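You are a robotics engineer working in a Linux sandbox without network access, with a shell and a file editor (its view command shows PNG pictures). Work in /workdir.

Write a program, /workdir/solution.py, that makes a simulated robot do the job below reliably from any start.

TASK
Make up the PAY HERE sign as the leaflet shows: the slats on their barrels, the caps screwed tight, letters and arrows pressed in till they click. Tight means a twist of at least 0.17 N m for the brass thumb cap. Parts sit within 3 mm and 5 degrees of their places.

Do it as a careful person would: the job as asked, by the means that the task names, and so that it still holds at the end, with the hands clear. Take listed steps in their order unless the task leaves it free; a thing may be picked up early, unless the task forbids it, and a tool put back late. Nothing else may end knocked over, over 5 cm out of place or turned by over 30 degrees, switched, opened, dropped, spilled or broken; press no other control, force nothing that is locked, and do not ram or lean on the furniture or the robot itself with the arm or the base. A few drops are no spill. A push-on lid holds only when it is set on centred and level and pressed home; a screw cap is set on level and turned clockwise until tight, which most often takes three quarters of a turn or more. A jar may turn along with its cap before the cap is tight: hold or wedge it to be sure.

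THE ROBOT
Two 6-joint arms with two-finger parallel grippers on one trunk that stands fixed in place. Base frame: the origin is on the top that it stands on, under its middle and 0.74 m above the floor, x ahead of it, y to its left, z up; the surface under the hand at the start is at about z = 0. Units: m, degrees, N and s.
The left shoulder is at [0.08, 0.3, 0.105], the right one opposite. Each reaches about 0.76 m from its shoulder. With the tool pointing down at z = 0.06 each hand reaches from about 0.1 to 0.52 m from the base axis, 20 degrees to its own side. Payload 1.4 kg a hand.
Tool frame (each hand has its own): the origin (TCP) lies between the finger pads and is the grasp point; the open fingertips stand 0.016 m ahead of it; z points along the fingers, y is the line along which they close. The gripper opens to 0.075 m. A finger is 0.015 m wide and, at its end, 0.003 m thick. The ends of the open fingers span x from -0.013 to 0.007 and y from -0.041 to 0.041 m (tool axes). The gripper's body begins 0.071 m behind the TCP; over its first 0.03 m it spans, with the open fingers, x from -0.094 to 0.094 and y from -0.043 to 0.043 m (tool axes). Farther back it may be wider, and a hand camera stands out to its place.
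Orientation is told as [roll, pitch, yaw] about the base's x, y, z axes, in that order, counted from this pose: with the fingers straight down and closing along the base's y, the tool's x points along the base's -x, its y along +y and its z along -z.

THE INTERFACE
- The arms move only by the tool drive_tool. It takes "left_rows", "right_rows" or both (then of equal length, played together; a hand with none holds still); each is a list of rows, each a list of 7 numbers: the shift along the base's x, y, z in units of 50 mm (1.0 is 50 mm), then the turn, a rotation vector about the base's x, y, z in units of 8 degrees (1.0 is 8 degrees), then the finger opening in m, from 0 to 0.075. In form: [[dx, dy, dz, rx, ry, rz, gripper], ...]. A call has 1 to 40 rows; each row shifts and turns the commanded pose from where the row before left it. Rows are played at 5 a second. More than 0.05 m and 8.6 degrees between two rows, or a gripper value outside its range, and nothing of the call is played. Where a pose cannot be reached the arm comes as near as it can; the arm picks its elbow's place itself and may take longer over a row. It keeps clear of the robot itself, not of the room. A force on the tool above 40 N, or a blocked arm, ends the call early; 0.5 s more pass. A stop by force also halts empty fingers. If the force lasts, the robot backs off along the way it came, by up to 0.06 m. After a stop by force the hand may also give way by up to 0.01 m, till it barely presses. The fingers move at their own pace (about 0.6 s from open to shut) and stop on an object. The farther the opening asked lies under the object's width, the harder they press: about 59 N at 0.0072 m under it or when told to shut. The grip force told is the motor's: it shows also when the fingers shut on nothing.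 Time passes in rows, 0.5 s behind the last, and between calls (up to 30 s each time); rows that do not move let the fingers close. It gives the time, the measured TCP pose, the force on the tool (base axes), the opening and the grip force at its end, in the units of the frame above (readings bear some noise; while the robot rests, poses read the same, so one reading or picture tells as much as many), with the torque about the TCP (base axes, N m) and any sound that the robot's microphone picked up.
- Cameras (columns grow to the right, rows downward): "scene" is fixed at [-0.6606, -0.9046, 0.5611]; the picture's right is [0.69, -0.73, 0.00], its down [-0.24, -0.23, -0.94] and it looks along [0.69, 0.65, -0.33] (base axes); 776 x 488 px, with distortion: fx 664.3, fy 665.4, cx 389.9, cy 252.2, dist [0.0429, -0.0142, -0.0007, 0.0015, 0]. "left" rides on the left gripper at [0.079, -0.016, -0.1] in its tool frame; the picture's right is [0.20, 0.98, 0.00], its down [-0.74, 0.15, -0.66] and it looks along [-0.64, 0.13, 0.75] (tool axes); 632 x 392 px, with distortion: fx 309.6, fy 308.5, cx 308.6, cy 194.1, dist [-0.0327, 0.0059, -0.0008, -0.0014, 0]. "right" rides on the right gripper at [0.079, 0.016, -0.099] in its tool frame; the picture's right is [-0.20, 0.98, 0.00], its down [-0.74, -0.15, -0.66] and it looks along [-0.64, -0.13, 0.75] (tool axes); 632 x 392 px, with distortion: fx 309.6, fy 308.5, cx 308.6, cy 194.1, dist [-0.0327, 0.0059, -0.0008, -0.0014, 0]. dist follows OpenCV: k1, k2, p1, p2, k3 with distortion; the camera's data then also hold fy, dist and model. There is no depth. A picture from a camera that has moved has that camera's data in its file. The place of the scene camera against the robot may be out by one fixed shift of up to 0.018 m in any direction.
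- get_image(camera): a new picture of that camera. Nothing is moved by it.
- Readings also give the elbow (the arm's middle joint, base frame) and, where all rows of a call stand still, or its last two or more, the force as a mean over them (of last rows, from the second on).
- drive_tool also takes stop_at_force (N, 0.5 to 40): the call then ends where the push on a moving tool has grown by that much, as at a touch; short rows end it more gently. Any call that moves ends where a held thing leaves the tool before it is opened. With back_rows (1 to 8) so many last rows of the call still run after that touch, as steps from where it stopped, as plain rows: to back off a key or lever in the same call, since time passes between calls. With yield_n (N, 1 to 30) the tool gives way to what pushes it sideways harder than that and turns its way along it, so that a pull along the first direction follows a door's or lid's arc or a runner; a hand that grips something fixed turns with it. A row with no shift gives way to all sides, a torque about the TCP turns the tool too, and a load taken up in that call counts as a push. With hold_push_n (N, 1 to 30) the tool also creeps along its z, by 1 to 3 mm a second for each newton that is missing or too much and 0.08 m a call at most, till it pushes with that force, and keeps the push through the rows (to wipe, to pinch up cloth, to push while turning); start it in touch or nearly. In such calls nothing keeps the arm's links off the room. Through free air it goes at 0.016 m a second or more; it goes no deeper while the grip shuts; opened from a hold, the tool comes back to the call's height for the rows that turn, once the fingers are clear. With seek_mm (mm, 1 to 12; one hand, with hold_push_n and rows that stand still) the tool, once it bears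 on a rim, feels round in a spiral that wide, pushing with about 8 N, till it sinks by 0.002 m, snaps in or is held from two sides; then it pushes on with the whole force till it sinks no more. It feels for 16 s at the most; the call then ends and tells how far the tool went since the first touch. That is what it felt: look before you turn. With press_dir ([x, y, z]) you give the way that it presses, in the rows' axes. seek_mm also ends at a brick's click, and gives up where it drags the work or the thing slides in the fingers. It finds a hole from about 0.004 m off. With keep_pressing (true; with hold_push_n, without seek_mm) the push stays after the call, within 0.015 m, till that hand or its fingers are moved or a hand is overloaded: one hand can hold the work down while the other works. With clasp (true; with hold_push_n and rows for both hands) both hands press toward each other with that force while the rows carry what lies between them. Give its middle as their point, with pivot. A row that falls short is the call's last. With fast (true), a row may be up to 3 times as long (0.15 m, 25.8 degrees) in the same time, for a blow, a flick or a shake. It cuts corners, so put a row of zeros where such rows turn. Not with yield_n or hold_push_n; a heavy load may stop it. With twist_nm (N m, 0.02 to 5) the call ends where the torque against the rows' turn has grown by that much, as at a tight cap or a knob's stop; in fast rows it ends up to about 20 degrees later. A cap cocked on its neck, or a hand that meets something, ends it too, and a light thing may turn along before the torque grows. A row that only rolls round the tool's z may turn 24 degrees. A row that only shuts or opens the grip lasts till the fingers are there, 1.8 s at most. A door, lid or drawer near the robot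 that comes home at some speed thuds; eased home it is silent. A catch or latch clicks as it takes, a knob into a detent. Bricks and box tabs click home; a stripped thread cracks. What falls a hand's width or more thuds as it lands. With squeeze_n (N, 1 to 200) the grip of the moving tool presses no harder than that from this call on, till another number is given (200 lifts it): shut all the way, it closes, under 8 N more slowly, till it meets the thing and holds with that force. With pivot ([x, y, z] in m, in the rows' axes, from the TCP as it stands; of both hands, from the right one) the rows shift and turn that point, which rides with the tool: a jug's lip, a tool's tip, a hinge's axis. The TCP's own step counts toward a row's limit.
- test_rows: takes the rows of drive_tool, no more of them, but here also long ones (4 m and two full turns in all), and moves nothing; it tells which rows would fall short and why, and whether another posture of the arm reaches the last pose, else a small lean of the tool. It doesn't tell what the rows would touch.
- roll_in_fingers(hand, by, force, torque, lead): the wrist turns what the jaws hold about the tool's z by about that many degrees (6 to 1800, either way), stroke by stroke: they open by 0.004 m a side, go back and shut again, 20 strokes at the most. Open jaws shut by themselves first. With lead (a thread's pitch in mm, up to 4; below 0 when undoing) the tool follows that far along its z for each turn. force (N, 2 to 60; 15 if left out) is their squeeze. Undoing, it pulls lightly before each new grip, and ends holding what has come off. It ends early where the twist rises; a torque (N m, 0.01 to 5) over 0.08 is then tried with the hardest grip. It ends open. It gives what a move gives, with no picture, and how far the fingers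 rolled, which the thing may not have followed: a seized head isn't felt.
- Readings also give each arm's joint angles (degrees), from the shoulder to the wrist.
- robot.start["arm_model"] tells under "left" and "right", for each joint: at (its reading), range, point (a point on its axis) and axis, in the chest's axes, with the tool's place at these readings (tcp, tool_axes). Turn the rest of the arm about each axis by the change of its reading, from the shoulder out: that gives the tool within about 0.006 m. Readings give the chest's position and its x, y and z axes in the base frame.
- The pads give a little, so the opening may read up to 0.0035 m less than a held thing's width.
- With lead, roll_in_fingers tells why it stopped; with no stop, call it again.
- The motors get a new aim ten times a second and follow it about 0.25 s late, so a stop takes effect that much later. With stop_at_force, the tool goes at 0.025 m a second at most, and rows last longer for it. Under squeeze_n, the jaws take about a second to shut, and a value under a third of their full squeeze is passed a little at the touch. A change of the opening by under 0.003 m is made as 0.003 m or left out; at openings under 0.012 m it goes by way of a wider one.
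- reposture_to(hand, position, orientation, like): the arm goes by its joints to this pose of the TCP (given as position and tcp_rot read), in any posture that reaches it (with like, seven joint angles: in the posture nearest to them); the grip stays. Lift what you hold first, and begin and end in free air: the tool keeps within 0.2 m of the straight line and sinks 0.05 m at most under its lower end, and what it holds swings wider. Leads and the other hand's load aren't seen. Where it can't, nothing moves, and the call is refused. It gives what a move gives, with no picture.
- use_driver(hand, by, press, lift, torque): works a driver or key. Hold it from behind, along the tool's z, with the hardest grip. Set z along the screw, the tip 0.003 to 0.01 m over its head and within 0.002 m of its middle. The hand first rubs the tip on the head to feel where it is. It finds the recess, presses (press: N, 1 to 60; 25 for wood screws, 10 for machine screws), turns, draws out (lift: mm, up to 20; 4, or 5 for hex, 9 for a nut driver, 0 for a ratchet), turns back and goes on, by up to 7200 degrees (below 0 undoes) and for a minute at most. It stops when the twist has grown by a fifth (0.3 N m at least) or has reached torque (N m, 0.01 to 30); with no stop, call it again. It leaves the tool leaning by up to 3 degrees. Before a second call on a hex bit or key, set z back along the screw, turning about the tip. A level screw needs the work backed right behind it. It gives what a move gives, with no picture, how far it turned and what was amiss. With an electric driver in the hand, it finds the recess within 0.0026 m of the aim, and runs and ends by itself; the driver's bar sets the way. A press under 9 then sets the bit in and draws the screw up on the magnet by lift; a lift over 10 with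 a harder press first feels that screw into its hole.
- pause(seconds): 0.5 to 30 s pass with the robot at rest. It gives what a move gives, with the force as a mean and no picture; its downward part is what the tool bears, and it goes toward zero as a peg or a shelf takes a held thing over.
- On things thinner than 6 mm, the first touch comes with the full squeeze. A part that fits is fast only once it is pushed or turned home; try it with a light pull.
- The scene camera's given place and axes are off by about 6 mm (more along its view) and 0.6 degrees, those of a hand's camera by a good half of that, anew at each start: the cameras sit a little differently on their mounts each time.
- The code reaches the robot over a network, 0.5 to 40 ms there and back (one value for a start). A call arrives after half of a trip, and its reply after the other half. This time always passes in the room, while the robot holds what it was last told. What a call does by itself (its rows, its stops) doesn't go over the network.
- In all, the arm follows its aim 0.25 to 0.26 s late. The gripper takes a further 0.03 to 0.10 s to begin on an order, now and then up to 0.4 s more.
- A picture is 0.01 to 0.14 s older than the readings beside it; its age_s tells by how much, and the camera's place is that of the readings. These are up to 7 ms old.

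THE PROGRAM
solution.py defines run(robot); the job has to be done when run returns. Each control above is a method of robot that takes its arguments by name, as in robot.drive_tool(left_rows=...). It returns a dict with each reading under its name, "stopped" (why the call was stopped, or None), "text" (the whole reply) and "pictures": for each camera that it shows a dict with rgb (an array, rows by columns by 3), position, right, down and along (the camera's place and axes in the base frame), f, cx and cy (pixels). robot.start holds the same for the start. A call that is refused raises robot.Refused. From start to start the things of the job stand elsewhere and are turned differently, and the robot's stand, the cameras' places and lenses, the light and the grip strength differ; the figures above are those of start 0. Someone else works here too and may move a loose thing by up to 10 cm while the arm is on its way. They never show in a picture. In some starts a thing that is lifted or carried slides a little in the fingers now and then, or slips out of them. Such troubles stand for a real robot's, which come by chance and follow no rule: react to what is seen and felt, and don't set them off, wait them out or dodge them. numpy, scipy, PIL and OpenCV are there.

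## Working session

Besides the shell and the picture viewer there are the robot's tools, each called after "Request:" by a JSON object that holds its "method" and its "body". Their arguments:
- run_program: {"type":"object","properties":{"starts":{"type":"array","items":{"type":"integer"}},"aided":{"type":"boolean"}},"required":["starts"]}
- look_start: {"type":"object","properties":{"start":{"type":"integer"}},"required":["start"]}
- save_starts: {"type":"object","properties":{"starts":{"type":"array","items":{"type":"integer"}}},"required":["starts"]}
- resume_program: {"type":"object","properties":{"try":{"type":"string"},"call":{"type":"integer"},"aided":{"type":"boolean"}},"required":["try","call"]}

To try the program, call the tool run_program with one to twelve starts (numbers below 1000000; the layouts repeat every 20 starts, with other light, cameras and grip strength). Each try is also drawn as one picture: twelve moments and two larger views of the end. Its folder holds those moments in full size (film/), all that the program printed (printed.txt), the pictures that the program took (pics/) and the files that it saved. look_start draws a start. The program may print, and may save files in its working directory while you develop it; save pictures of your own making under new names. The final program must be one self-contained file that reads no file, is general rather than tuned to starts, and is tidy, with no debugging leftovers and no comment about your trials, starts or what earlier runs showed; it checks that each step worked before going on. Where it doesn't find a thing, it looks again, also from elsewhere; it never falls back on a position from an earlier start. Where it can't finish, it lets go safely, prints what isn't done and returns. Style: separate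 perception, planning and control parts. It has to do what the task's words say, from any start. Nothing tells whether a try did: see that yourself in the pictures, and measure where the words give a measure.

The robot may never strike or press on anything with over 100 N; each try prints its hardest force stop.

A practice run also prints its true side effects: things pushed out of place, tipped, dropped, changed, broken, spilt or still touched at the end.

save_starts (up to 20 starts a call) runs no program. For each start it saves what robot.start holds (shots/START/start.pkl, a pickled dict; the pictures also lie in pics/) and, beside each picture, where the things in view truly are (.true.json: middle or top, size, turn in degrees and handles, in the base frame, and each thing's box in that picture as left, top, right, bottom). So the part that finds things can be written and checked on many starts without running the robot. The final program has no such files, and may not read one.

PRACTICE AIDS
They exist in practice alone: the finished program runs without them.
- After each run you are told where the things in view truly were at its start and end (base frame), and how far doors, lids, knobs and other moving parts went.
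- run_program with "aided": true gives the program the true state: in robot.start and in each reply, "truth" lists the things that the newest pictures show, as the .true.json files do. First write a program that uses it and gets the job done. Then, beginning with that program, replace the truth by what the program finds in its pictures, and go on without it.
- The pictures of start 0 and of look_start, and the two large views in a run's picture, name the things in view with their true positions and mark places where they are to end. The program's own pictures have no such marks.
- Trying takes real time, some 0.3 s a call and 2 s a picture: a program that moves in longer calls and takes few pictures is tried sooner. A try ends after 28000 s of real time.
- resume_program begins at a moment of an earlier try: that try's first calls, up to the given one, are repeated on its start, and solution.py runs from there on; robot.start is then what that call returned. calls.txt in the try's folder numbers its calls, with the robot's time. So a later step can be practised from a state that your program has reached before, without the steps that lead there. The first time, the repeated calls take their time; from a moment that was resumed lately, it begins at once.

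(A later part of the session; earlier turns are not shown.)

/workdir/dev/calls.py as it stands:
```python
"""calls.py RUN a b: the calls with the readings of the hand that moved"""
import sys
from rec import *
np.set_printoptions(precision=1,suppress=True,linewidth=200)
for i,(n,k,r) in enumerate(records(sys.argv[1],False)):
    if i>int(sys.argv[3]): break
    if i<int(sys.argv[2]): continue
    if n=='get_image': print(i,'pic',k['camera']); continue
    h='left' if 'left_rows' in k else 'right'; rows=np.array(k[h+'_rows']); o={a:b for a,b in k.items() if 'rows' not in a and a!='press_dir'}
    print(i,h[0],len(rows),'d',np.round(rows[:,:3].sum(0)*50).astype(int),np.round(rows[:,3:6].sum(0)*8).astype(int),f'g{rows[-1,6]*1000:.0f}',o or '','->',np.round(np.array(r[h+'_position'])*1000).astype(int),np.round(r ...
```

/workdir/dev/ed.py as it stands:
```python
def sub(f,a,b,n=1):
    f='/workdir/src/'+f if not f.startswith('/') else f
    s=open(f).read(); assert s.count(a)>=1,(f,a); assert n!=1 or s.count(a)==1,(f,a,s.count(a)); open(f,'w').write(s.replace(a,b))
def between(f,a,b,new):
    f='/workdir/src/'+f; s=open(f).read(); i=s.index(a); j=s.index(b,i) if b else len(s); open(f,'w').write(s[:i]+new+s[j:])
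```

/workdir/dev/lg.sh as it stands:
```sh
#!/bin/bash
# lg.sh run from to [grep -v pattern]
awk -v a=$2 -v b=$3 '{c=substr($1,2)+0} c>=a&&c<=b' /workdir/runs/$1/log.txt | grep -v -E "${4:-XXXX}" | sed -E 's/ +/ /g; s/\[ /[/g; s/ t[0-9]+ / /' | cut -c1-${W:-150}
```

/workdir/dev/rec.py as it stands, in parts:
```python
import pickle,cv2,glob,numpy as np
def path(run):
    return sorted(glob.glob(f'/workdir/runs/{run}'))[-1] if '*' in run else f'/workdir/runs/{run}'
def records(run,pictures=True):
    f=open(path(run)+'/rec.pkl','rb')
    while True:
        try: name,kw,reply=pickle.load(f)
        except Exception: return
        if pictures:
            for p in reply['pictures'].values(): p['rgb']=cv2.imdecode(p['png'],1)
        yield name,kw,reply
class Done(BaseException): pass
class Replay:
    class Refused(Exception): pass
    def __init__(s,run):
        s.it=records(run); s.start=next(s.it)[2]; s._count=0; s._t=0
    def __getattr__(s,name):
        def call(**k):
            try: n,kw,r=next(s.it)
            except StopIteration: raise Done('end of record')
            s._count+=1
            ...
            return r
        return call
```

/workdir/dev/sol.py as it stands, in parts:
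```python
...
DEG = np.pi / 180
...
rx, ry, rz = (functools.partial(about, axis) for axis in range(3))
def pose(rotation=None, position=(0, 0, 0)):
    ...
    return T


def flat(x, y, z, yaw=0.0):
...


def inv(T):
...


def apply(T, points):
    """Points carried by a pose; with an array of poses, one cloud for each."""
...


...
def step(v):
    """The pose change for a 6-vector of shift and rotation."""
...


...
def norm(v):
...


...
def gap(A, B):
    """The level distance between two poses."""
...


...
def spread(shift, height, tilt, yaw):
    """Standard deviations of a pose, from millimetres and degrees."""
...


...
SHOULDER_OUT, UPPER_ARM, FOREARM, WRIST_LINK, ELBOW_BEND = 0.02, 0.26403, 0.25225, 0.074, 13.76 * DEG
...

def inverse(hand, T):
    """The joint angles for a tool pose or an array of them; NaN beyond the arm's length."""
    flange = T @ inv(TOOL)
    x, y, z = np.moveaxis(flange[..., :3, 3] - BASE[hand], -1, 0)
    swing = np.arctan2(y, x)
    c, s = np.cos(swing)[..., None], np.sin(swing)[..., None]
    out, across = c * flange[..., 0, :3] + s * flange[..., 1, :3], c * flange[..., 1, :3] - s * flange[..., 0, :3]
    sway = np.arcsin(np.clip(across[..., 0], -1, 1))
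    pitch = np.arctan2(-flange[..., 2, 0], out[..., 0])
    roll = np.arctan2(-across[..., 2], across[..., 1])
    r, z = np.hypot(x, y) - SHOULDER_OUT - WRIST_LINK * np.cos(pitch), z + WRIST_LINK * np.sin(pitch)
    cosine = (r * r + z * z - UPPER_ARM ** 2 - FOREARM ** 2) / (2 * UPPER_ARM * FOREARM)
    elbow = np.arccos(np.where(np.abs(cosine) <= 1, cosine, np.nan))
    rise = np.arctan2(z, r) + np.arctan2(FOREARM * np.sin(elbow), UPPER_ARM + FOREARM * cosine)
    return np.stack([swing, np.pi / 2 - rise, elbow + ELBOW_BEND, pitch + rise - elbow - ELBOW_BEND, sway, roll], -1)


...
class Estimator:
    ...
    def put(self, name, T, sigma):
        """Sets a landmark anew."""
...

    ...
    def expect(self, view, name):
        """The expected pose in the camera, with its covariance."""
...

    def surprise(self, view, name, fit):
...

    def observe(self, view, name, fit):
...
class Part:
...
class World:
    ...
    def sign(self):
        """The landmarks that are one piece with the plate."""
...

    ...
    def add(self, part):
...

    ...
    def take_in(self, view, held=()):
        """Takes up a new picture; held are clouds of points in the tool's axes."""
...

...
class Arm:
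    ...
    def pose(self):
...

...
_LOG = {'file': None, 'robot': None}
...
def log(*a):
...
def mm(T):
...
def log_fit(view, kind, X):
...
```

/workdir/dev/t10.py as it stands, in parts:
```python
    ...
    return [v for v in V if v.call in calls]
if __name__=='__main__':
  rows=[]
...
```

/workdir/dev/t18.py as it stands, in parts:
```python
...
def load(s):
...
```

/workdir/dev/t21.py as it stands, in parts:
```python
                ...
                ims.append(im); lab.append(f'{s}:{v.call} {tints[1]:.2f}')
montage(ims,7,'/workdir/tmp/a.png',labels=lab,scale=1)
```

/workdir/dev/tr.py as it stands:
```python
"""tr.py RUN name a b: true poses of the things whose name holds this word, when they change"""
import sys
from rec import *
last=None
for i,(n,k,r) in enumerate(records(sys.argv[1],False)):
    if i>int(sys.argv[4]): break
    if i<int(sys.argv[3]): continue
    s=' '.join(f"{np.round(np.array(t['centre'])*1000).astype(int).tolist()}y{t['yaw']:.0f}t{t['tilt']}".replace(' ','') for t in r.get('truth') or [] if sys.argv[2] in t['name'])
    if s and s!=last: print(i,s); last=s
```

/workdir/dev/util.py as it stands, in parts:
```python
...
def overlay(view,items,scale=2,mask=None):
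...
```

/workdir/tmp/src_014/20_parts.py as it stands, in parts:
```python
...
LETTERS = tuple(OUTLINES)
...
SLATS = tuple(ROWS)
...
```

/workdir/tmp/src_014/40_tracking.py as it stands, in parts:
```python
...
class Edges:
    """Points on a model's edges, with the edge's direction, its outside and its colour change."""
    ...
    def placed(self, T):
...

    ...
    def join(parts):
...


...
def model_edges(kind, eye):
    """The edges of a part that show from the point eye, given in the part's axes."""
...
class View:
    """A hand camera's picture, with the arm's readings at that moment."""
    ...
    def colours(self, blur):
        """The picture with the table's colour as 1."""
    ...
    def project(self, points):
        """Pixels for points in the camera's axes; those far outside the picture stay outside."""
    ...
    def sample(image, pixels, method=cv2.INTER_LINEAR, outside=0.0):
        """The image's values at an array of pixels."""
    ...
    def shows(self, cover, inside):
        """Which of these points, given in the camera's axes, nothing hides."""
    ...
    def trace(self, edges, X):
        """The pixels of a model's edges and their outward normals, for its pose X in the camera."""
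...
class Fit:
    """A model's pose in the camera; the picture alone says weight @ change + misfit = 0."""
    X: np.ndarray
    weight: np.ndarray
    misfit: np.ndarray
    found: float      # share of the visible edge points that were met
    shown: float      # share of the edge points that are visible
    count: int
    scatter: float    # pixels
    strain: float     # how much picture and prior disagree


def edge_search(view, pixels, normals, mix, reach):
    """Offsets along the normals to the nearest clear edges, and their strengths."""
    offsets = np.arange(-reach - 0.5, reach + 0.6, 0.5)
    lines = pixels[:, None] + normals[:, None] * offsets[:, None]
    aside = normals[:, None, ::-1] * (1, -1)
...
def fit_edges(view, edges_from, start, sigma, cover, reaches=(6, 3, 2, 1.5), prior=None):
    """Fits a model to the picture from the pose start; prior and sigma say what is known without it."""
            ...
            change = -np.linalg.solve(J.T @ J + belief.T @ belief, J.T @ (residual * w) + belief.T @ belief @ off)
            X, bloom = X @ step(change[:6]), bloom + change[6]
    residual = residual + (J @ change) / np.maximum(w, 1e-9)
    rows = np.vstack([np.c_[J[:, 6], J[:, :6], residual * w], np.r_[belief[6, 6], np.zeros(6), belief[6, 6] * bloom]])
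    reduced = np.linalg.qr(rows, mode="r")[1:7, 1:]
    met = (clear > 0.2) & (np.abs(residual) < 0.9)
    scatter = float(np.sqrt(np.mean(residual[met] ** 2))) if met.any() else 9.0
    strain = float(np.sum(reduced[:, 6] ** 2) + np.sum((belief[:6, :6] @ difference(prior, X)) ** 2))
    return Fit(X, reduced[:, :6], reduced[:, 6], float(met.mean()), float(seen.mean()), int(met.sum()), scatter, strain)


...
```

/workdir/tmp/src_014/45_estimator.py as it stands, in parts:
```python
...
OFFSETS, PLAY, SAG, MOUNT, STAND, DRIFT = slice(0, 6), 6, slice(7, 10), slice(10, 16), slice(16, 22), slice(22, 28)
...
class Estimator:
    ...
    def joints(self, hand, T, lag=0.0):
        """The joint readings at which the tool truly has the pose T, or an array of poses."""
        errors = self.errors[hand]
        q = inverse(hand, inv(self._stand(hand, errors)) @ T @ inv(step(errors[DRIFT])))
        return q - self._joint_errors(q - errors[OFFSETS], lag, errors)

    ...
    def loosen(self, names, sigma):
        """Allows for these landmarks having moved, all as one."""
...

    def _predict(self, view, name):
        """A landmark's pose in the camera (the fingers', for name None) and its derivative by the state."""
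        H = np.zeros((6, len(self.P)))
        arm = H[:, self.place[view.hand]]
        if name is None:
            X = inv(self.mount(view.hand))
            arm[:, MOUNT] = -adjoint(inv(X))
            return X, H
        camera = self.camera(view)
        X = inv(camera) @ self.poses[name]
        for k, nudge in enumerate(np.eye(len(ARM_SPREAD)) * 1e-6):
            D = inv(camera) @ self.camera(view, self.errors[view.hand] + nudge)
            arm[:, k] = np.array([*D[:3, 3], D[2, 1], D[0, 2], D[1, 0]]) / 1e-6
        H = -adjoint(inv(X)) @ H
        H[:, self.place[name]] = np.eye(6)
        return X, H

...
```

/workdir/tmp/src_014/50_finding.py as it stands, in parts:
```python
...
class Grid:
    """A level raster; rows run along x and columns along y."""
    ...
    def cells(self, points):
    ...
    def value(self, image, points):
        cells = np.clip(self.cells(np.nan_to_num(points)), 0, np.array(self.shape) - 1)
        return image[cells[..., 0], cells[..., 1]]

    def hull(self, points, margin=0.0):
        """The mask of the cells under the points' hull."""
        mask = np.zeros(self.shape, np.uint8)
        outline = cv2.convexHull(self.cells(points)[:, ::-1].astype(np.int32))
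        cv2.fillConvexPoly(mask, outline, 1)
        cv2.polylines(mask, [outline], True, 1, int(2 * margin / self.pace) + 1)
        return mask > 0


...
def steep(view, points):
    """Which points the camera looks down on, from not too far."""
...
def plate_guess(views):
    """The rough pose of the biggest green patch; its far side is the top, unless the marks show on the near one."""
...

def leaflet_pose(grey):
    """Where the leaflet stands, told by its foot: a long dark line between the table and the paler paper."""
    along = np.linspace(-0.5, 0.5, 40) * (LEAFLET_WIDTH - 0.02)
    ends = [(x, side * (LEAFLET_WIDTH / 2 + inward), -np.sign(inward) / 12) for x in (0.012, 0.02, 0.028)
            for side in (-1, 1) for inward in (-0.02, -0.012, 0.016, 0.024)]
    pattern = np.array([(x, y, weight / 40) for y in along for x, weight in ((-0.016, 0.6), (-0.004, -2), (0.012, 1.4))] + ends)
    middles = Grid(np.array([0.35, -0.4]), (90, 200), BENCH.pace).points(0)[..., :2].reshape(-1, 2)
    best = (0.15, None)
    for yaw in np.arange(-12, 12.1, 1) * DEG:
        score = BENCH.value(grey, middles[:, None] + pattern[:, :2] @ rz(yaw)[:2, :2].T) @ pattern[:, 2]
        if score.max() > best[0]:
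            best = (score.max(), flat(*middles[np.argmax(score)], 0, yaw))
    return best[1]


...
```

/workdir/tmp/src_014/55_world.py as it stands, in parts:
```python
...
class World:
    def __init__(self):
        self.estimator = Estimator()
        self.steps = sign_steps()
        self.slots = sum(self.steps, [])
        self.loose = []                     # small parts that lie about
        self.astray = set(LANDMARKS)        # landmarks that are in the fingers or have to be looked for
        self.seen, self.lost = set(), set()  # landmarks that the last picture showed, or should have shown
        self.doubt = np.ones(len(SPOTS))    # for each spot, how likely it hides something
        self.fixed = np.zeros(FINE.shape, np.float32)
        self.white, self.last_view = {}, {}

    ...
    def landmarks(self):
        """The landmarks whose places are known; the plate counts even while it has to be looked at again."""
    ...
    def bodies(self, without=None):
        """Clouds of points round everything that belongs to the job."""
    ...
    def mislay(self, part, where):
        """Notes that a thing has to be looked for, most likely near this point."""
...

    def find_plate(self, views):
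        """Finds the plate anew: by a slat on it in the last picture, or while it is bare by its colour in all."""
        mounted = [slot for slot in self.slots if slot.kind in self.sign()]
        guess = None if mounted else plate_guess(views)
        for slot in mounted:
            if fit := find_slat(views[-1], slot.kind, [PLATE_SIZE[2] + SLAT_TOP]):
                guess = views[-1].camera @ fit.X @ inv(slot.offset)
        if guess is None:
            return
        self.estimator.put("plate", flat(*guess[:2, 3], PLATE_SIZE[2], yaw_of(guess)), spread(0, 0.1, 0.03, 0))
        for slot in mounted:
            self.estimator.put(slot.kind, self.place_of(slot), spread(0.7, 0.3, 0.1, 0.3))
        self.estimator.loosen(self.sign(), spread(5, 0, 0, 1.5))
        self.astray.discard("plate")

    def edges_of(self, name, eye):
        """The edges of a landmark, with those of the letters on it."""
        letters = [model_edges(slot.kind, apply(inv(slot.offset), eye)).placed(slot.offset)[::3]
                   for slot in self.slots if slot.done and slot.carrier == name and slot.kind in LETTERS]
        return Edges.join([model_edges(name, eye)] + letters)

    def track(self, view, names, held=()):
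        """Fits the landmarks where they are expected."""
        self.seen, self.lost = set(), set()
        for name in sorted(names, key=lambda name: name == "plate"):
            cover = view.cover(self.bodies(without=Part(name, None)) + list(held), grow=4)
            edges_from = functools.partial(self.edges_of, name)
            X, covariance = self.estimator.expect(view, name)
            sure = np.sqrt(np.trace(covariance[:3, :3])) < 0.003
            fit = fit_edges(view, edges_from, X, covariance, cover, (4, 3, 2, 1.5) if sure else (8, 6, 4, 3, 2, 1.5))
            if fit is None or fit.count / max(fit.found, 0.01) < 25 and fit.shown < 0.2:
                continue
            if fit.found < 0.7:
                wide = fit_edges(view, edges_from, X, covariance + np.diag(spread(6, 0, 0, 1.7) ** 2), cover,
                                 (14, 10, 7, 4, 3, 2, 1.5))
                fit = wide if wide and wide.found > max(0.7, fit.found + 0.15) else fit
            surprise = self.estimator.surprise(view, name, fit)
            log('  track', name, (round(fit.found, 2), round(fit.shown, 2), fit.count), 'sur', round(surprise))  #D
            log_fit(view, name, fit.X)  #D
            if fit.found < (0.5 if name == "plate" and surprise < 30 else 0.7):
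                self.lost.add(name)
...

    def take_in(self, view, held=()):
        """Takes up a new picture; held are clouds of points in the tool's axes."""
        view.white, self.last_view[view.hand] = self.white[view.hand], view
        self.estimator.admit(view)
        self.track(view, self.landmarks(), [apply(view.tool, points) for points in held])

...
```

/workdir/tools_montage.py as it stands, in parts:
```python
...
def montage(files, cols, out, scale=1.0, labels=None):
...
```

```bash
cd /workdir/dev && W=330 ./lg.sh 014_start16 896 909 'in_fingers|track|feel|hover' | head -14; python3 calls.py 014_start16 900 910 | grep -v pic | cut -c1-130; python3 - <<'E'
import pickle
C=pickle.load(open('/workdir/tmp/calls014.pkl','rb'))
for c in C:
    if c['run']=='014_start16' and 898<=c['i']<=908: print(c['i'],c['q'])
E
W=260 ./lg.sh 014_start19 848 856 'in_fingers|track|feel|hover' | head -8
```

```text
c897 sunk? [0.2 0.1 -5.2 0.3 0.1 -0. ] [-5.1 -5.3] F [0.8 1.5 -0.9]
c898 pressed 18 [0.2 0.1 -0.9 2.6 1.7 -0.3] F [-1.2 -0.5 15.5] False
c899 SAID heard: snap
c899 pressed 28 [0.3 -0.1 -3.5 3.6 2.8 -0. ] F [-2.3 -3.7 26.2] True
c901 PLAN Y [84.8 104.5 16.1] slot 13 right cost 4.81 final tilt 10.00 w 44.00 
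c901 route right spare -0.20
c902 SAID heard: pop
c903 measured Y (0.14, 0.77, 2) [3. 0.9 -0.1 -1.8 -2.6 4.3]
c903 SETBACK the Y is not where it was
c904 SAID right hand out of reach, approached as far as the arm can: row 1 (row 1: joint 4 at its end (1 is at the shoulder); short by 0.0 m and 4.0 degrees)
c905 SAID right hand out of reach, approached as far as the arm can: row 1 (row 1: joint 4 at its end (1 is at the shoulder); short by 0.039 m and 2.0 degrees)
c905 PLAN Y [7.1 81.1 18.8] slot 13 left cost 13.48 STAGED tilt 0.00 w 44.00 
c906 SAID right hand out of reach, approached as far as the arm can: row 1 (row 1: joint 4 at its end (1 is at the shoulder); short by 0.035 m and 7.0 degrees)
c906 SETBACK the way was blocked
900 r 1 d [0 0 0] [0 0 0] g58  -> [363 -25  64] [-2 -9 91] w57.8 gf0 F [-2 -3 27]  
901 r 6 d [ 0  0 35] [0 0 0] g58  -> [364 -25  66] [-1 -8 91] w57.8 gf0 F [-1 -4 10]  
902 r 12 d [-279  119   13] [-16  -4  57] g58  -> [81 66 81] [ 10  12 148] w57.1 gf0 F [ -1 -11  11] pop 
904 r 1 d [0 0 0] [0 0 0] g69  -> [82 60 80] [  9  12 147] w68.8 gf0 F [ 0 -1  1]  
905 r 7 d [  0 -14  42] [9 0 0] g69  -> [82 60 80] [  9  12 147] w68.8 gf0 F [ 1 -1  0]  
906 r 28 d [  83 -510   25] [   1  -10 -201] g69  -> [82 61 80] [  9  12 147] w68.8 gf0 F [0 0 1]  
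907 r 1 d [0 0 0] [0 0 0] g75  -> [82 61 80] [  9  12 147] w74.8 gf0 F [ 1 -1 -1]  
908 r 7 d [  0 -14  42] [9 0 0] g75  -> [82 61 80] [  9  12 147] w74.8 gf0 F [ 0 -1  1]  
909 r 28 d [  83 -511   26] [   0  -10 -201] g75  -> [82 61 80] [  9  12 147] w74.8 gf0 F [ 0 -1  0]  
910 r 1 d [0 0 0] [0 0 0] g75  -> [82 61 80] [  9  12 147] w74.8 gf0 F [ 1 -2  0]  
898 [44.6, 31.8, 0.0, 76.1, 66.4, 84.0, -45.8]
899 [44.6, 30.3, 0.0, 79.1, 63.4, 83.9, -46.1]
900 [44.5, 30.4, 0.0, 78.9, 62.6, 84.7, -46.3]
901 [44.4, 31.8, 0.0, 76.4, 65.0, 84.7, -46.3]
902 [93.7, 43.2, 0.0, 59.2, 92.8, 93.4, -52.5]
904 [93.8, 40.2, 0.0, 64.4, 89.6, 93.9, -52.2]
905 [93.8, 40.2, 0.0, 64.4, 89.6, 93.9, -52.2]
906 [93.8, 40.2, 0.0, 64.4, 89.5, 93.9, -52.2]
907 [93.8, 40.2, 0.0, 64.4, 89.5, 93.9, -52.2]
908 [93.8, 40.2, 0.0, 64.4, 89.5, 93.9, -52.2]
c849 PLAN H [131. 378.1 19.9] slot 15 left cost 8.93 final tilt 0.00 w 32.60 
c851 measured H (1.0, 1.0, 6) [-2.4 -1.6 -0. -1.6 -0. -0.3]
c852 SAID left hand out of reach, approached as far as the arm can: row 2 (row 2: the arm would meet the robot's body; short by 0.013 m and 1.0 degrees)
c853 measured H (1.0, 1.0, 0) [0.1 -0.1 -0. -0.2 0.1 -0.3]
c854 SAID left hand out of reach, approached as far as the arm can: row 1 (row 1: the arm would meet the robot's body; short by 0.008 m and 1.0 degrees)
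c855 SAID left hand out of reach, approached as far as the arm can: row 1 (row 1: the arm would meet the robot's body; short by 0.005 m and 0.0 degrees)
c856 SAID left hand out of reach, approached as far as the arm can: row 1 (row 1: the arm would meet the robot's body; short by 0.011 m and 0.0 degrees)
c856 at grasp [-1. -0.1 -32. 0.3 1. -0.6] F [0.7 0.2 0.6]
```

```bash
cd /workdir/dev && cat /workdir/tmp/s1.txt /workdir/tmp/s2.txt; cat util.py | head -40; cat rec.py; python3 - <<'E'
from rec import *
for i,(n,k,r) in enumerate(records('014_start13',False)):
    if i==378: print([(t['name'],t.get('centre'),t.get('yaw')) for t in r['truth']][:16]); break
E
```

```text
014_start13 760 end 128s
014_start10 1148 end 253s
014_start16 954 end 192s
014_start14 206 end 37s
014_start19 1389 end 350s
014_start15 1167 end 214s
import sys,json; sys.path.insert(0,'/workdir')
from sol import *
from rec import *
from tools_montage import montage
np.set_printoptions(precision=2,suppress=True,linewidth=220)
def load_views(run):
    est=Estimator(); out=[]; R=None
    class Rb: pass
    for i,(n,k,r) in enumerate(records(run)):
        if n=='start':
            rb=Rb(); rb.start=r; arms={h:Arm(rb,h,est) for h in HANDS}
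        elif 'left_position' in r:
            for h in HANDS:
                if h+'_rows' in k or k.get('hand')==h: arms[h].note(r)
        if n=='get_image' and k['camera'] in HANDS:
            a=arms[k['camera']]; v=View(a.hand,r['pictures'][a.hand],a.opening,a.lag); a.q=v.q; v.call=i; out.append(v)
    return out
def overlay(view,items,scale=2,mask=None):
    im=cv2.resize(view.rgb[...,::-1].copy(),None,fx=scale,fy=scale,interpolation=cv2.INTER_CUBIC)
    for kind,X,*c in items:
        e=model_edges(kind,inv(X)[:3,3]) if kind else finger_edges(inv(X)[:3,3],view.opening)
        for p in view.project(apply(X,e.points)):
            if abs(p).max()<2000: cv2.circle(im,tuple(np.round(((p+0.5)*scale-0.5)*16).astype(int)),12,c[0] if c else (255,0,255),-1,cv2.LINE_AA,4)
    return im[::-1,::-1].copy()
def truth(start):
    out=[]
    for f in glob.glob(f'/workdir/shots/{start%20}/pics/*.true.json'):
        for t in json.load(open(f))['things']:
            if not any(np.allclose(t['centre'],o['centre'],atol=0.002) for o in out): out.append(t)
    return out
def cal_views(s):
    import pickle
    V=load_views(f'007_start{s}')
    for v,(c,m,w) in zip(V,pickle.load(open(f'/workdir/tmp/cams{s}.pkl','rb'))): v.camera,v.mount,v.white=c,m,w
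    return V,pickle.load(open(f'/workdir/tmp/obs{s}.pkl','rb'))[2]
NAMES={'brass barrel':'barrel','brass thumb cap':'cap','red arrow':'arrow','oak slat':'oak','walnut slat':'walnut'}
def kind_of(n): return NAMES.get(n,n[0].upper() if 'shaped' in n else n)
def gauge(w,s):
    T={kind_of(t['name']):t for t in truth(s)}; a=np.array([complex(*w.estimator.poses[k][:2,3]) for k in SLATS]); b=np.array([complex(*T[k]['centre'][:2]) for k in SLATS])
    f=(b[1]-b[0])/(a[1]-a[0]); f/=abs(f); o=b.mean()-f*a.mean(); return flat(o.real,o.imag,0,np.angle(f))
import pickle,cv2,glob,numpy as np
def path(run):
    return sorted(glob.glob(f'/workdir/runs/{run}'))[-1] if '*' in run else f'/workdir/runs/{run}'
def records(run,pictures=True):
    f=open(path(run)+'/rec.pkl','rb')
    while True:
        try: name,kw,reply=pickle.load(f)
        except Exception: return
        if pictures:
            for p in reply['pictures'].values(): p['rgb']=cv2.imdecode(p['png'],1)
        yield name,kw,reply
class Done(BaseException): pass
class Replay:
    class Refused(Exception): pass
    def __init__(s,run):
        s.it=records(run); s.start=next(s.it)[2]; s._count=0; s._t=0
    def __getattr__(s,name):
        def call(**k):
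            try: n,kw,r=next(s.it)
            except StopIteration: raise Done('end of record')
            s._count+=1
            if n!=name or k.get('camera')!=kw.get('camera'): raise Done(f'call {s._count}: {name} but recorded {n}')
            return r
        return call
[('brass barrel', [0.353, 0.084, 0.028], 159.0), ('brass barrel', [0.352, -0.188, 0.028], -169.0), ('brass barrel', [0.275, -0.188, 0.028], -25.0), ('oak slat', [0.353, -0.052, 0.044], -90.0), ('walnut slat', [0.276, -0.052, 0.044], -91.0), ('brass thumb cap', [0.505, -0.132, 0.007], 118.0), ('brass thumb cap', [0.276, -0.188, 0.057], 142.0), ('brass thumb cap', [0.162, -0.241, 0.007], -85.0), ('brass thumb cap', [0.352, -0.188, 0.057], -158.0), ('red arrow', [0.167, 0.301, 0.01], 84.0), ('p-shaped letter', [0.306, 0.456, 0.01], -120.0), ('a-shaped letter', [0.172, 0.036, 0.009], -178.0), ('y-shaped letter', [0.456, 0.051, 0.009], 88.0), ('red arrow', [0.487, 0.46, 0.01], -119.0), ('h-shaped letter', [0.27, 0.266, 0.014], -90.0), ('e-shaped letter', [0.503, 0.379, 0.01], -90.0)]
```

```bash
cd /workdir/dev && cat > /tmp/e1.py <<'E'
import sys; sys.path.insert(0,'/workdir/dev')
from ed import *
# ---- inverse kinematics without NaN
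sub('20_parts.py','''def inverse(hand, T):
    """The joint angles for a tool pose or an array of them; NaN beyond the arm's length."""''','''def inverse(hand, T, least_bend=0.0):
    """The joint angles for a tool pose or an array of them; for one that is too far, the elbow keeps its least bend."""''')
sub('20_parts.py','''    cosine = (r * r + z * z - UPPER_ARM ** 2 - FOREARM ** 2) / (2 * UPPER_ARM * FOREARM)
    elbow = np.arccos(np.where(np.abs(cosine) <= 1, cosine, np.nan))
''','''    cosine = np.clip((r * r + z * z - UPPER_ARM ** 2 - FOREARM ** 2) / (2 * UPPER_ARM * FOREARM), -1, np.cos(least_bend))
    elbow = np.arccos(cosine)
''')
sub('45_estimator.py','''@ T @ inv(step(errors[DRIFT])))
''','''@ T @ inv(step(errors[DRIFT])), 8 * DEG)
''')
sub('50_finding.py','self.cells(np.nan_to_num(points))','self.cells(points)')
# ---- fits tell about their crosswise edges
sub('40_tracking.py','''    found: float      # share of the visible edge points that were met
    shown: float      # share of the edge points that are visible
    count: int
    scatter: float    # pixels
    strain: float     # how much picture and prior disagree
''','''    shown: float            # share of the edge points that are visible
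    met: np.ndarray         # for each of those, whether the picture has an edge there
    crosswise: np.ndarray   # the same, for the edges that run across the model's x
    scatter: float          # pixels
    strain: float           # how much picture and prior disagree

    @property
    def found(self):
        return float(self.met.mean())
''')
sub('40_tracking.py','''reduced[:, 6], float(met.mean()), float(seen.mean()), int(met.sum()), scatter, strain)''','''reduced[:, 6], float(seen.mean()), met, met[np.abs(edges.outward[:, 0]) > 0.5], scatter, strain)''')
sub('45_estimator.py','''    def _predict(self, view, name):''','''    def unsettle(self, hand, sigma):
        """Allows for the hand being further off than the model of its errors explains."""
        drift = np.arange(len(self.P))[self.place[hand]][DRIFT]
        self.P[drift, drift] += sigma ** 2

    def _predict(self, view, name):''')
E
python3 /tmp/e1.py && cd .. && python3 build.py && cd dev && cat > t11.py <<'E'
"""t11.py starts: runs the tracker of src/ on the views of try 014, with the recorded state of the bench"""
import sys,pickle,time,os
from util import *
import sol
cv2.setNumThreads(1)
def run(s,report):
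    name=f'014_start{s}'; E=pickle.load(open(f'../tmp/snap_{name}.pkl','rb')); w=World()
    class C: _count=0;_t=0
    sol._LOG.update(file=open(f'../tmp/trk{s}.txt','w'),robot=C)
    it=enumerate(records(name,False)); lo,hi=eval(os.environ.get('R','0,9999'))
    for e in E:
        if e[0]=='start': w.estimator.__dict__.update(e[2]); w.fixed,w.white=e[3:5]; w.astray=set()
        elif not w.white: continue
        elif e[0]=='put': w.add(Part(e[2],w.estimator.poses['plate']@e[3]))
        elif e[0]=='work': w.estimator.loosen(w.sign(),spread(0.7,0,0,0.2))
        elif e[0]=='view':
            _,c,lag,opening,held,st,kind=e
            if c>hi: break
            for i,(n,k,r) in it:
                if i==c: break
            p=r['pictures'][k['camera']]; p['rgb']=cv2.imdecode(p['png'],1); v=View(k['camera'],p,opening,lag); C._count=c
            w.loose=[Part(*x) for x in st['loose']]
            for sl,(d,o) in zip(w.slots,st['slots']): sl.done,sl.offset=d,o
            for m in SLATS:
                if m in st['astray']: w.astray.add(m)
                elif m in w.astray or m not in w.sign() and gap(st['poses'][m],w.estimator.poses[m])>0.012: w.add(Part(m,st['poses'][m]))
            t=time.time(); w.take_in(v,held); report(s,c,w,v,r.get('truth') or [],kind,time.time()-t)
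if __name__=='__main__':
    for s in eval(sys.argv[1]):
        rows=[]
        def report(s,c,w,v,tr,kind,dt):
            o=[t for t in tr if t['name']=='oak slat']; err=None
            if o and 'oak' in w.sign(): err=(w.estimator.poses['oak'][:2,3]-o[0]['centre'][:2])*1000
            rows.append((c,err,'plate' in w.astray,kind,dt))
        run(s,report)
        errs=np.array([r[1] for r in rows if r[1] is not None]); cs=[r[0] for r in rows if r[1] is not None]; mid=np.median(errs[:40],axis=0); d=norm(errs-mid)
        print(s,len(rows),'views',f'{sum(r[4] for r in rows):.0f}s','offset',mid,'p50/95/max',np.percentile(d,[50,95,100]),'>5mm at',[c for c,x in zip(cs,d) if x>5][:14],'astray',[r[0] for r in rows if r[2]][:20],flush=True)
E
cat /workdir/tmp/s1.txt /workdir/tmp/s2.txt
```

```text
014_start13 760 end 128s
014_start10 1148 end 253s
014_start16 954 end 192s
014_start14 206 end 37s
014_start19 1389 end 350s
014_start15 1167 end 214sTraceback (most recent call last):
  File "/tmp/e1.py", line 4, in <module>
    sub('20_parts.py','''def inverse(hand, T):
    ~~~^^^^^^^^^^^^^^^^^^^^^^^^^^^^^^^^^^^^^^^
        """The joint angles for a tool pose or an array of them; NaN beyond the arm's length."""''','''def inverse(hand, T, least_bend=0.0):
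        ^^^^^^^^^^^^^^^^^^^^^^^^^^^^^^^^^^^^^^^^^^^^^^^^^^^^^^^^^^^^^^^^^^^^^^^^^^^^^^^^^^^^^^^^^^^^^^^^^^^^^^^^^^^^^^^^^^^^^^^^^^^^^^^^^^^^
        """The joint angles for a tool pose or an array of them; for one that is too far, the elbow keeps its least bend."""''')
        ^^^^^^^^^^^^^^^^^^^^^^^^^^^^^^^^^^^^^^^^^^^^^^^^^^^^^^^^^^^^^^^^^^^^^^^^^^^^^^^^^^^^^^^^^^^^^^^^^^^^^^^^^^^^^^^^^^^^^^^^
  File "/workdir/dev/ed.py", line 3, in sub
    s=open(f).read(); assert s.count(a)>=1,(f,a); assert n!=1 or s.count(a)==1,(f,a,s.count(a)); open(f,'w').write(s.replace(a,b))
                             ^^^^^^^^^^^^^
AssertionError: ('/workdir/src/20_parts.py', 'def inverse(hand, T):\n    """The joint angles for a tool pose or an array of them; NaN beyond the arm\'s length."""')
```

```bash
cd /workdir && grep -n "^def inverse\|^class \|^# Per\|^# Con\|^# Plan\|^# The" src/*.py | cut -c1-110; ls src
```

```text
src/20_parts.py:2:# The parts and the plan of the sign (the leaflet)
src/30_arm.py:2:# The robot's model
src/30_arm.py:21:# The edges of the finger on the +y side, from its tip up, with y counted from its pad.
src/30_arm.py:40:def inverse(hand, T):
src/40_tracking.py:2:# Perception: pictures, and fitting a model's edges to them
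src/40_tracking.py:13:class Edges:
src/40_tracking.py:161:class View:
src/40_tracking.py:262:class Fit:
src/45_estimator.py:2:# Perception: where the hands, the plate and the slats truly are
src/45_estimator.py:4:# The readings come from the motors and are off by some degrees. A Kalman
src/45_estimator.py:15:class Estimator:
src/50_finding.py:2:# Perception: finding things without knowing where they are
src/50_finding.py:11:class Grid:
src/55_world.py:2:# Perception: the state of the bench
src/55_world.py:6:class Slot:
src/55_world.py:15:class Part:
src/55_world.py:45:class World:
src/60_planning.py:2:# Planning: grasps, places to set a part down, and ways through the air
src/60_planning.py:41:class Grasp:
src/60_planning.py:52:class Carry:
src/60_planning.py:112:class Obstacles:
src/60_planning.py:130:class Planner:
src/70_arms.py:2:# Control: moving an arm
src/70_arms.py:8:class Setback(Exception):
src/70_arms.py:12:class Arm:
src/80_skills.py:2:# Control: looking, travelling, taking and setting down
src/80_skills.py:6:class Hold:
src/80_skills.py:28:class Handler:
src/85_fitting.py:2:# Control: fitting the parts
src/85_fitting.py:9:class Fitter(Handler):
src/90_job.py:2:# The job
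src/90_job.py:8:class SignMaker(Fitter):
10_geometry.py
20_parts.py
30_arm.py
40_tracking.py
45_estimator.py
50_finding.py
55_world.py
60_planning.py
70_arms.py
80_skills.py
85_fitting.py
90_job.py
```

```bash
cd /workdir/dev && sed -i "s/'20_parts.py'/'30_arm.py'/" /tmp/e1.py && python3 /tmp/e1.py && cat > /tmp/e2.py <<'E'
import sys; sys.path.insert(0,'/workdir/dev')
from ed import *
sub('50_finding.py','''def leaflet_pose(grey):''','''def slid_match(view, edges, T, cover, reach=0.115, pace=0.0012):
    """Slides a flat model about from the pose T; the best score of its edges in the picture, and the pose with it."""
    span, half = int(reach / pace), np.abs(edges.points[:, :2]).max(axis=0) + reach + 2 * pace
    grid = Grid(-half, tuple((2 * half / pace).astype(int) + 1), pace)
    score, levels = np.zeros((2 * span + 1, 2 * span + 1), np.float32), np.round(edges.points[:, 2] / 0.004)
    for layer in (edges[levels == level] for level in np.unique(levels)):
        points = apply(T, grid.points(layer.points[:, 2].mean()))
        inside = apply(inv(view.camera), points)
        known = view.shows(cover, inside) & steep(view, points)
        slopes = np.gradient(view.sample(view.colours(0.8), view.project(inside)), axis=(0, 1))
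        for (i, j), outward, mix in zip(grid.cells(layer.points), np.float32(layer.outward), np.float32(layer.mix)):
            window = np.s_[i - span:i + span + 1, j - span:j + span + 1]
            if known[window].any():
                slope = slopes[0][window] * outward[0] + slopes[1][window] * outward[1]
                change = slope @ mix if mix.any() else 0.3 * np.abs(slope) @ np.ones(3, np.float32)
                score += known[window] * (np.clip(np.tanh(25 * change), -0.3, 1) - 0.25)
    return float(score.max()), T @ flat(*(np.array(np.unravel_index(np.argmax(score), score.shape)) - span) * pace, 0)


def leaflet_pose(grey):''')
between('55_world.py','''    def find_plate(self, views):''','''    def take_in(self''','''    def find_plate(self, views):
        """Finds the bare plate by its colour."""
        guess = plate_guess(views) if self.sign() == ["plate"] else None
        if guess is not None:
            self.estimator.put("plate", guess, spread(5, 0.1, 0.03, 1.5))
            self.astray.discard("plate")

    def edges_of(self, name, eye):
        """The edges of a landmark, with those of the letters on it."""
        letters = [model_edges(slot.kind, apply(inv(slot.offset), eye)).placed(slot.offset)[::3]
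                   for slot in self.slots if slot.done and slot.carrier == name and slot.kind in LETTERS]
        return Edges.join([model_edges(name, eye)] + letters)

    def fit_landmarks(self, view, names, held):
        """The fits of these landmarks near where they are expected, as far as enough of them would show."""
        fits = {}
        for name in names:
            cover = view.cover(self.bodies(without=Part(name, None)) + list(held), grow=4)
            edges_from = functools.partial(self.edges_of, name)
            X, covariance = self.estimator.expect(view, name)
            sure = np.sqrt(np.trace(covariance[:3, :3])) < 0.003
            fit = fit_edges(view, edges_from, X, covariance, cover, (4, 3, 2, 1.5) if sure else (8, 6, 4, 3, 2, 1.5))
            if fit is None or len(fit.met) < 25:
                continue
            if fit.soundness < 0.75:
                wide = fit_edges(view, edges_from, X, covariance + np.diag(spread(3, 1, 0.3, 0.8) ** 2), cover,
                                 (10, 7, 4, 3, 2, 1.5))
                fit = wide if wide and len(wide.met) >= 25 and wide.soundness > max(0.7, fit.soundness + 0.15) else fit
            log('  track', name, round(fit.found, 2), len(fit.met), 'x', int(fit.crosswise.sum()), len(fit.crosswise), 'sur', round(self.estimator.surprise(view, name, fit)))  #D
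            log_fit(view, name, fit.X)  #D
            fits[name] = fit
        return fits

    def sign_shows(self, fits):
        """Whether these fits have the sign where it is expected; None if they do not tell."""
        fits = [fits[name] for name in self.sign() if name in fits]
        if sum(fit.crosswise.sum() for fit in fits if fit.soundness > 0.7) >= 12:
            return True
        return False if sum(len(fit.met) * (fit.soundness < 0.5) for fit in fits) > 0.5 * sum(len(fit.met) for fit in fits) else None

    def find_sign(self, view, held):
        """Looks for the sign round where it was; if it is there, moves it and returns its fits."""
        estimator, sign = self.estimator, self.sign()
        poses, covariance = dict(estimator.poses), estimator.P.copy()
        edges = Edges.join([self.edges_of(name, np.array([0, 0, 1.0])).placed(inv(poses["plate"]) @ poses[name]) for name in sign])
        for yaws in ((0,), (-4.5, -3, -1.5, 1.5, 3, 4.5)):
            score, T = max((slid_match(view, edges, poses["plate"] @ pose(rz(yaw * DEG)), view.cover(held)) for yaw in yaws),
                           key=lambda match: match[0])
            log('  slid', round(score), mm(inv(poses["plate"]) @ T))  #D
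            if score < 10:
                break
            estimator.poses.update({name: T @ inv(poses["plate"]) @ poses[name] for name in sign})
            estimator.loosen(sign, spread(3, 0, 0, 1))
            fits = self.fit_landmarks(view, sign, held)
            if self.sign_shows(fits) and np.concatenate([fit.met for fit in fits.values()]).mean() > 0.7:
                return fits
            estimator.poses, estimator.P = dict(poses), covariance.copy()
        return {}

    def track(self, view, names, held=()):
        """Fits the landmarks, and learns from that where they and the hand are."""
        fits, sign = self.fit_landmarks(view, names, held), self.sign()
        if self.sign_shows(fits):
            self.astray.discard("plate")
        elif "plate" in names and ("plate" in self.astray or self.sign_shows(fits) is False):
            found = self.find_sign(view, held)
            fits = {name: fit for name, fit in fits.items() if name not in sign} | found
            if found:
                self.astray.discard("plate")
            elif "plate" not in self.astray:
                self.mislay(Part("plate", None), self.estimator.poses["plate"][:3, 3])
        self.seen = {name for name, fit in fits.items() if fit.soundness > 0.65}
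        for name in sorted(self.seen, key=lambda name: (name == "plate", name)):
            if self.estimator.surprise(view, name, fits[name]) > 40:
                self.estimator.loosen(sign if name in sign else [name], spread(1.2, 0.1, 0.05, 0.3))
                self.estimator.unsettle(view.hand, spread(0.8, 0.8, 0.25, 0.25))
            self.estimator.observe(view, name, fits[name])

''')
sub('55_world.py','''        self.seen, self.lost = set(), set()  # landmarks that the last picture showed, or should have shown
''','''        self.seen = set()                   # landmarks that the last picture showed
''')
sub('40_tracking.py','''        return float(self.met.mean())
''','''        return float(self.met.mean())

    @property
    def soundness(self):
        """As found; but long edges alone meet a picture anywhere along their length, so the others count apart."""
        return min(self.found, (self.crosswise.sum() + 4) / (len(self.crosswise) + 4))
''')
E
python3 /tmp/e2.py && cd .. && python3 build.py && cd dev && cat > t11.py <<'E'
"""t11.py starts: runs the tracker of src/ on the views of try 014, with the recorded state of the bench"""
import sys,pickle,time,os
from util import *
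import sol
cv2.setNumThreads(1)
def run(s,report):
    name=f'014_start{s}'; E=pickle.load(open(f'../tmp/snap_{name}.pkl','rb')); w=World()
    class C: _count=0;_t=0
    sol._LOG.update(file=open(f'../tmp/trk{s}.txt','w'),robot=C)
    it=enumerate(records(name,False)); lo,hi=eval(os.environ.get('R','0,9999'))
    for e in E:
        if e[0]=='start': w.estimator.__dict__.update(e[2]); w.fixed,w.white=e[3:5]; w.astray=set()
        elif not w.white: continue
        elif e[0]=='put': w.add(Part(e[2],w.estimator.poses['plate']@e[3]))
        elif e[0]=='work': w.estimator.loosen(w.sign(),spread(0.7,0,0,0.2))
        elif e[0]=='view':
            _,c,lag,opening,held,st,kind=e
            if c>hi: break
            for i,(n,k,r) in it:
                if i==c: break
            p=r['pictures'][k['camera']]; p['rgb']=cv2.imdecode(p['png'],1); v=View(k['camera'],p,opening,lag); C._count=c
            w.loose=[Part(*x) for x in st['loose']]
            for sl,(d,o) in zip(w.slots,st['slots']): sl.done,sl.offset=d,o
            for m in SLATS:
                if m in st['astray']: w.astray.add(m)
                elif m in w.astray or m not in w.sign() and gap(st['poses'][m],w.estimator.poses[m])>0.012: w.add(Part(m,st['poses'][m]))
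            t=time.time(); w.take_in(v,held); report(s,c,w,v,r.get('truth') or [],kind,time.time()-t)
if __name__=='__main__':
    for s in eval(sys.argv[1]):
        rows=[]
        def report(s,c,w,v,tr,kind,dt):
            o=[t for t in tr if t['name']=='oak slat']; err=None
            if o and 'oak' in w.sign(): err=(w.estimator.poses['oak'][:2,3]-o[0]['centre'][:2])*1000
            rows.append((c,err,'plate' in w.astray,kind,dt))
        run(s,report)
        errs=np.array([r[1] for r in rows if r[1] is not None]); cs=[r[0] for r in rows if r[1] is not None]; mid=np.median(errs[:40],axis=0); d=norm(errs-mid)
        print(s,len(rows),'views',f'{sum(r[4] for r in rows):.0f}s','offset',mid,'p50/95/max',np.percentile(d,[50,95,100]),'>5mm at',[c for c,x in zip(cs,d) if x>5][:14],'astray',[r[0] for r in rows if r[2]][:20],flush=True)
E
cat /workdir/tmp/s1.txt /workdir/tmp/s2.txt; timeout 560 python3 t11.py "[13,10]"
```

```text
014_start13 760 end 128s
014_start10 1148 end 253s
014_start16 954 end 192s
014_start14 206 end 37s
014_start18 238 end 36s
014_start19 1389 end 350s
014_start15 1167 end 214s
13 178 views 14s offset [ 4.2 -4.3] p50/95/max [1.4  4.59 7.98] >5mm at [193, 200, 202, 207, 209, 211, 220] astray [191]
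10 245 views 34s offset [-0.08  6.51] p50/95/max [ 1.63 12.74 89.83] >5mm at [318, 320, 329, 331, 335, 341, 345, 347, 352, 360, 367, 373, 379, 385] astray [205, 214, 216, 223, 225, 227, 233, 423, 433, 526, 534, 552, 558, 569, 575, 618, 620, 628, 650, 658]
```

```bash
cd /workdir/dev && cat > tk.sh <<'E'
#!/bin/bash
awk -v a=$2 -v b=$3 '{c=substr($1,2)+0} c>=a&&c<=b {if($1!=p){printf "\n%s",$1; p=$1}; $1="";$2=""; printf " |%s",$0}' /workdir/tmp/trk$1.txt | sed -E 's/ +/ /g; s/track //g; s/\[ /[/g' | cut -c1-${W:-220}
E
chmod +x tk.sh; ./tk.sh 13 180 222; echo; ./tk.sh 10 196 236; echo;  ./tk.sh 10 310 336;  ./tk.sh 10 404 436
```

```text
c183 | plate 1.00 32 x 0 0 sur 0
c188 | oak 0.98 112 x 43 45 sur 0 | walnut 0.95 55 x 18 21 sur 22 | plate 0.99 71 x 2 2 sur 149
c191 | walnut 0.95 130 x 56 59 sur 4 | plate 0.21 29 x 2 21 sur 5 | slid 38 [1.2 0. 0. 0. 0. 0. ] | plate 0.19 27 x 1 20 sur 10 | slid 36 [2.49 -3.54 0. 0. -0. 1.5 ] | plate 0.21 28 x 3 21 sur 12
c193 | walnut 0.93 114 x 43 47 sur 9 | plate 0.86 28 x 17 21 sur 92
c200 | plate 0.97 29 x 21 21 sur 25
c202 | plate 1.00 53 x 35 35 sur 56
c207 | walnut 0.97 130 x 58 59 sur 3 | plate 1.00 53 x 32 32 sur 13
c209 | walnut 0.97 120 x 52 53 sur 18
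c211 | walnut 0.96 107 x 39 41 sur 5
c222 | oak 0.44 62 x 5 32 sur 40 | slid 61 [4.8 -1.2 0. 0. 0. 0. ] | oak 1.00 61 x 32 32 sur 6


c200 | oak 0.92 119 x 42 50 sur 1 | walnut 0.88 43 x 16 18 sur 33 | plate 1.00 61 x 4 4 sur 420
c203 | oak 0.79 29 x 12 15 sur 28 | walnut 0.97 131 x 57 59 sur 5 | plate 0.29 31 x 5 22 sur 8
c205 | walnut 0.97 121 x 48 52 sur 5 | plate 0.34 29 x 5 20 sur 23 | slid 18 [72. 112.8 -0. 0. 0. 0. ] | plate 0.68 53 x 29 37 sur 9 | oak 0.28 39 x 8 18 sur 4 | slid 16 [-4.67 4.92 0. -0. 0. -1.5 ] | plate 0.40 30 x 5 2
c214 | plate 0.32 31 x 6 22 sur 2 | slid 14 [-4.8 1.2 0. 0. 0. 0. ] | plate 0.47 30 x 9 22 sur 33 | slid 15 [-3.57 -1.29 0. 0. -0. 1.5 ] | plate 0.37 30 x 7 22 sur 13
c216 | slid 3 [15.6 -52.8 -0. 0. 0. 0. ]
c223 | walnut 0.97 115 x 45 47 sur 1 | slid 10 [12. -1.2 0. 0. 0. 0. ] | slid 10 [13.62 -7.7 0. 0. -0. 3. ]
c225 | walnut 0.98 122 x 52 53 sur 6 | slid 4 [109.2 -99.6 -0. 0. 0. 0. ]
c227 | walnut 0.97 116 x 46 47 sur 5 | slid 8 [108. -99.6 -0. 0. 0. 0. ]
c233 | slid 7 [108. -86.4 -0. 0. 0. 0. ]
c235 | oak 1.00 60 x 32 32 sur 10


c318 | oak 1.00 28 x 4 4 sur 4 | walnut 0.96 74 x 37 37 sur 8 | plate 1.00 43 x 43 43 sur 162
c320 | plate 1.00 34 x 34 34 sur 44
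c329 | plate 1.00 33 x 33 33 sur 17
c331 | oak 0.88 26 x 2 5 sur 5 | plate 1.00 98 x 48 48 sur 10
c335 | plate 0.99 91 x 45 45 sur 5

c407 | plate 1.00 33 x 33 33 sur 12
c409 | walnut 0.34 65 x 4 38 sur 9 | slid 34 [19.2 0. -0. 0. 0. 0. ] | walnut 0.76 55 x 20 30 sur 54
c412 | walnut 0.97 29 x 8 9 sur 6 | plate 0.87 91 x 5 14 sur 5
c418 | walnut 0.86 49 x 13 18 sur 10 | plate 0.88 90 x 2 10 sur 8
c421 | walnut 0.88 32 x 12 16 sur 13 | plate 0.61 75 x 4 28 sur 7
c423 | plate 0.63 70 x 5 28 sur 9 | slid 24 [-10.8 -16.8 0. 0. 0. 0. ] | plate 0.68 69 x 27 28 sur 26 | slid 23 [-11.3 -18.91 0. -0. -0. -1.5 ] | plate 0.60 70 x 27 28 sur 6
c433 | plate 0.61 71 x 4 28 sur 6 | slid 23 [-10.8 -16.8 0. 0. 0. 0. ] | plate 0.57 74 x 27 28 sur 7 | slid 22 [-11.49 -19.51 0. 0. 0. 1.5 ] | plate 0.59 75 x 27 28 sur 37
c435 | oak 0.87 77 x 31 37 sur 11 | plate 0.21 29 x 4 24 sur 8
```

```bash
cd /workdir/dev && python3 tr.py 014_start13 oak 140 225 | tail -5; python3 tr.py 014_start10 oak 170 440 | tail -8; W=130 ./lg.sh 014_start10 196 208 'in_fingers|feel'; cat > t13.py <<'E'
"""t13.py start calls: overlays what the tracker expects (cyan) after the update"""
import sys,os
from t11 import *
s=int(sys.argv[1]); want=eval(sys.argv[2]); os.environ['R']=f'0,{max(want)}'; ims=[];labels=[]
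def report(s,c,w,v,tr,kind,dt):
    if c in want:
        ims.append(overlay(v,[(m,inv(v.camera)@w.estimator.poses[m],(255,255,0) if m in w.seen else (0,0,255)) for m in w.landmarks()],1)); labels.append(f'{s} c{c}')
run(s,report); montage(ims,3,'/workdir/tmp/a.png',labels=labels,scale=1)
E
python3 t13.py 10 "[200,203,205,318,407,409]"
```

```text
181 [352,-49,67]y-90t0
182 [353,-50,60]y-90t0
184 [353,-51,52]y-90t1
185 [353,-51,52]y-90t2
186 [353,-50,44]y-90t0
194 [352,-49,53]y-90t0
196 [353,-50,44]y-90t0
197 [353,-50,44]y-90t1
198 [353,-50,44]y-90t0
283 [353,-51,44]y-90t0
289 [354,-51,44]y-90t0
348 [353,-51,44]y-90t0
387 [353,-52,44]y-90t0
c197 lowered [-0.1 0.4 -2.7 0.8 -1.3 -0.1] F [-2.5 1.9 7. ]
c200 track oak (0.92, 0.61, 109) sur 1
c200 track walnut (0.86, 0.24, 37) sur 35
c200 track plate (0.95, 0.3, 62) sur 9
c200 PLAN walnut [383.1 -269.3 11.9] slot 5 right cost 10.06 STAGED tilt 0.00 w 56.00 
c203 track walnut (0.97, 0.73, 127) sur 5
c203 track plate (0.96, 0.12, 26) sur 14
c205 track walnut (0.98, 0.67, 118) sur 6
c205 track plate (0.7, 0.12, 19) sur 14
```

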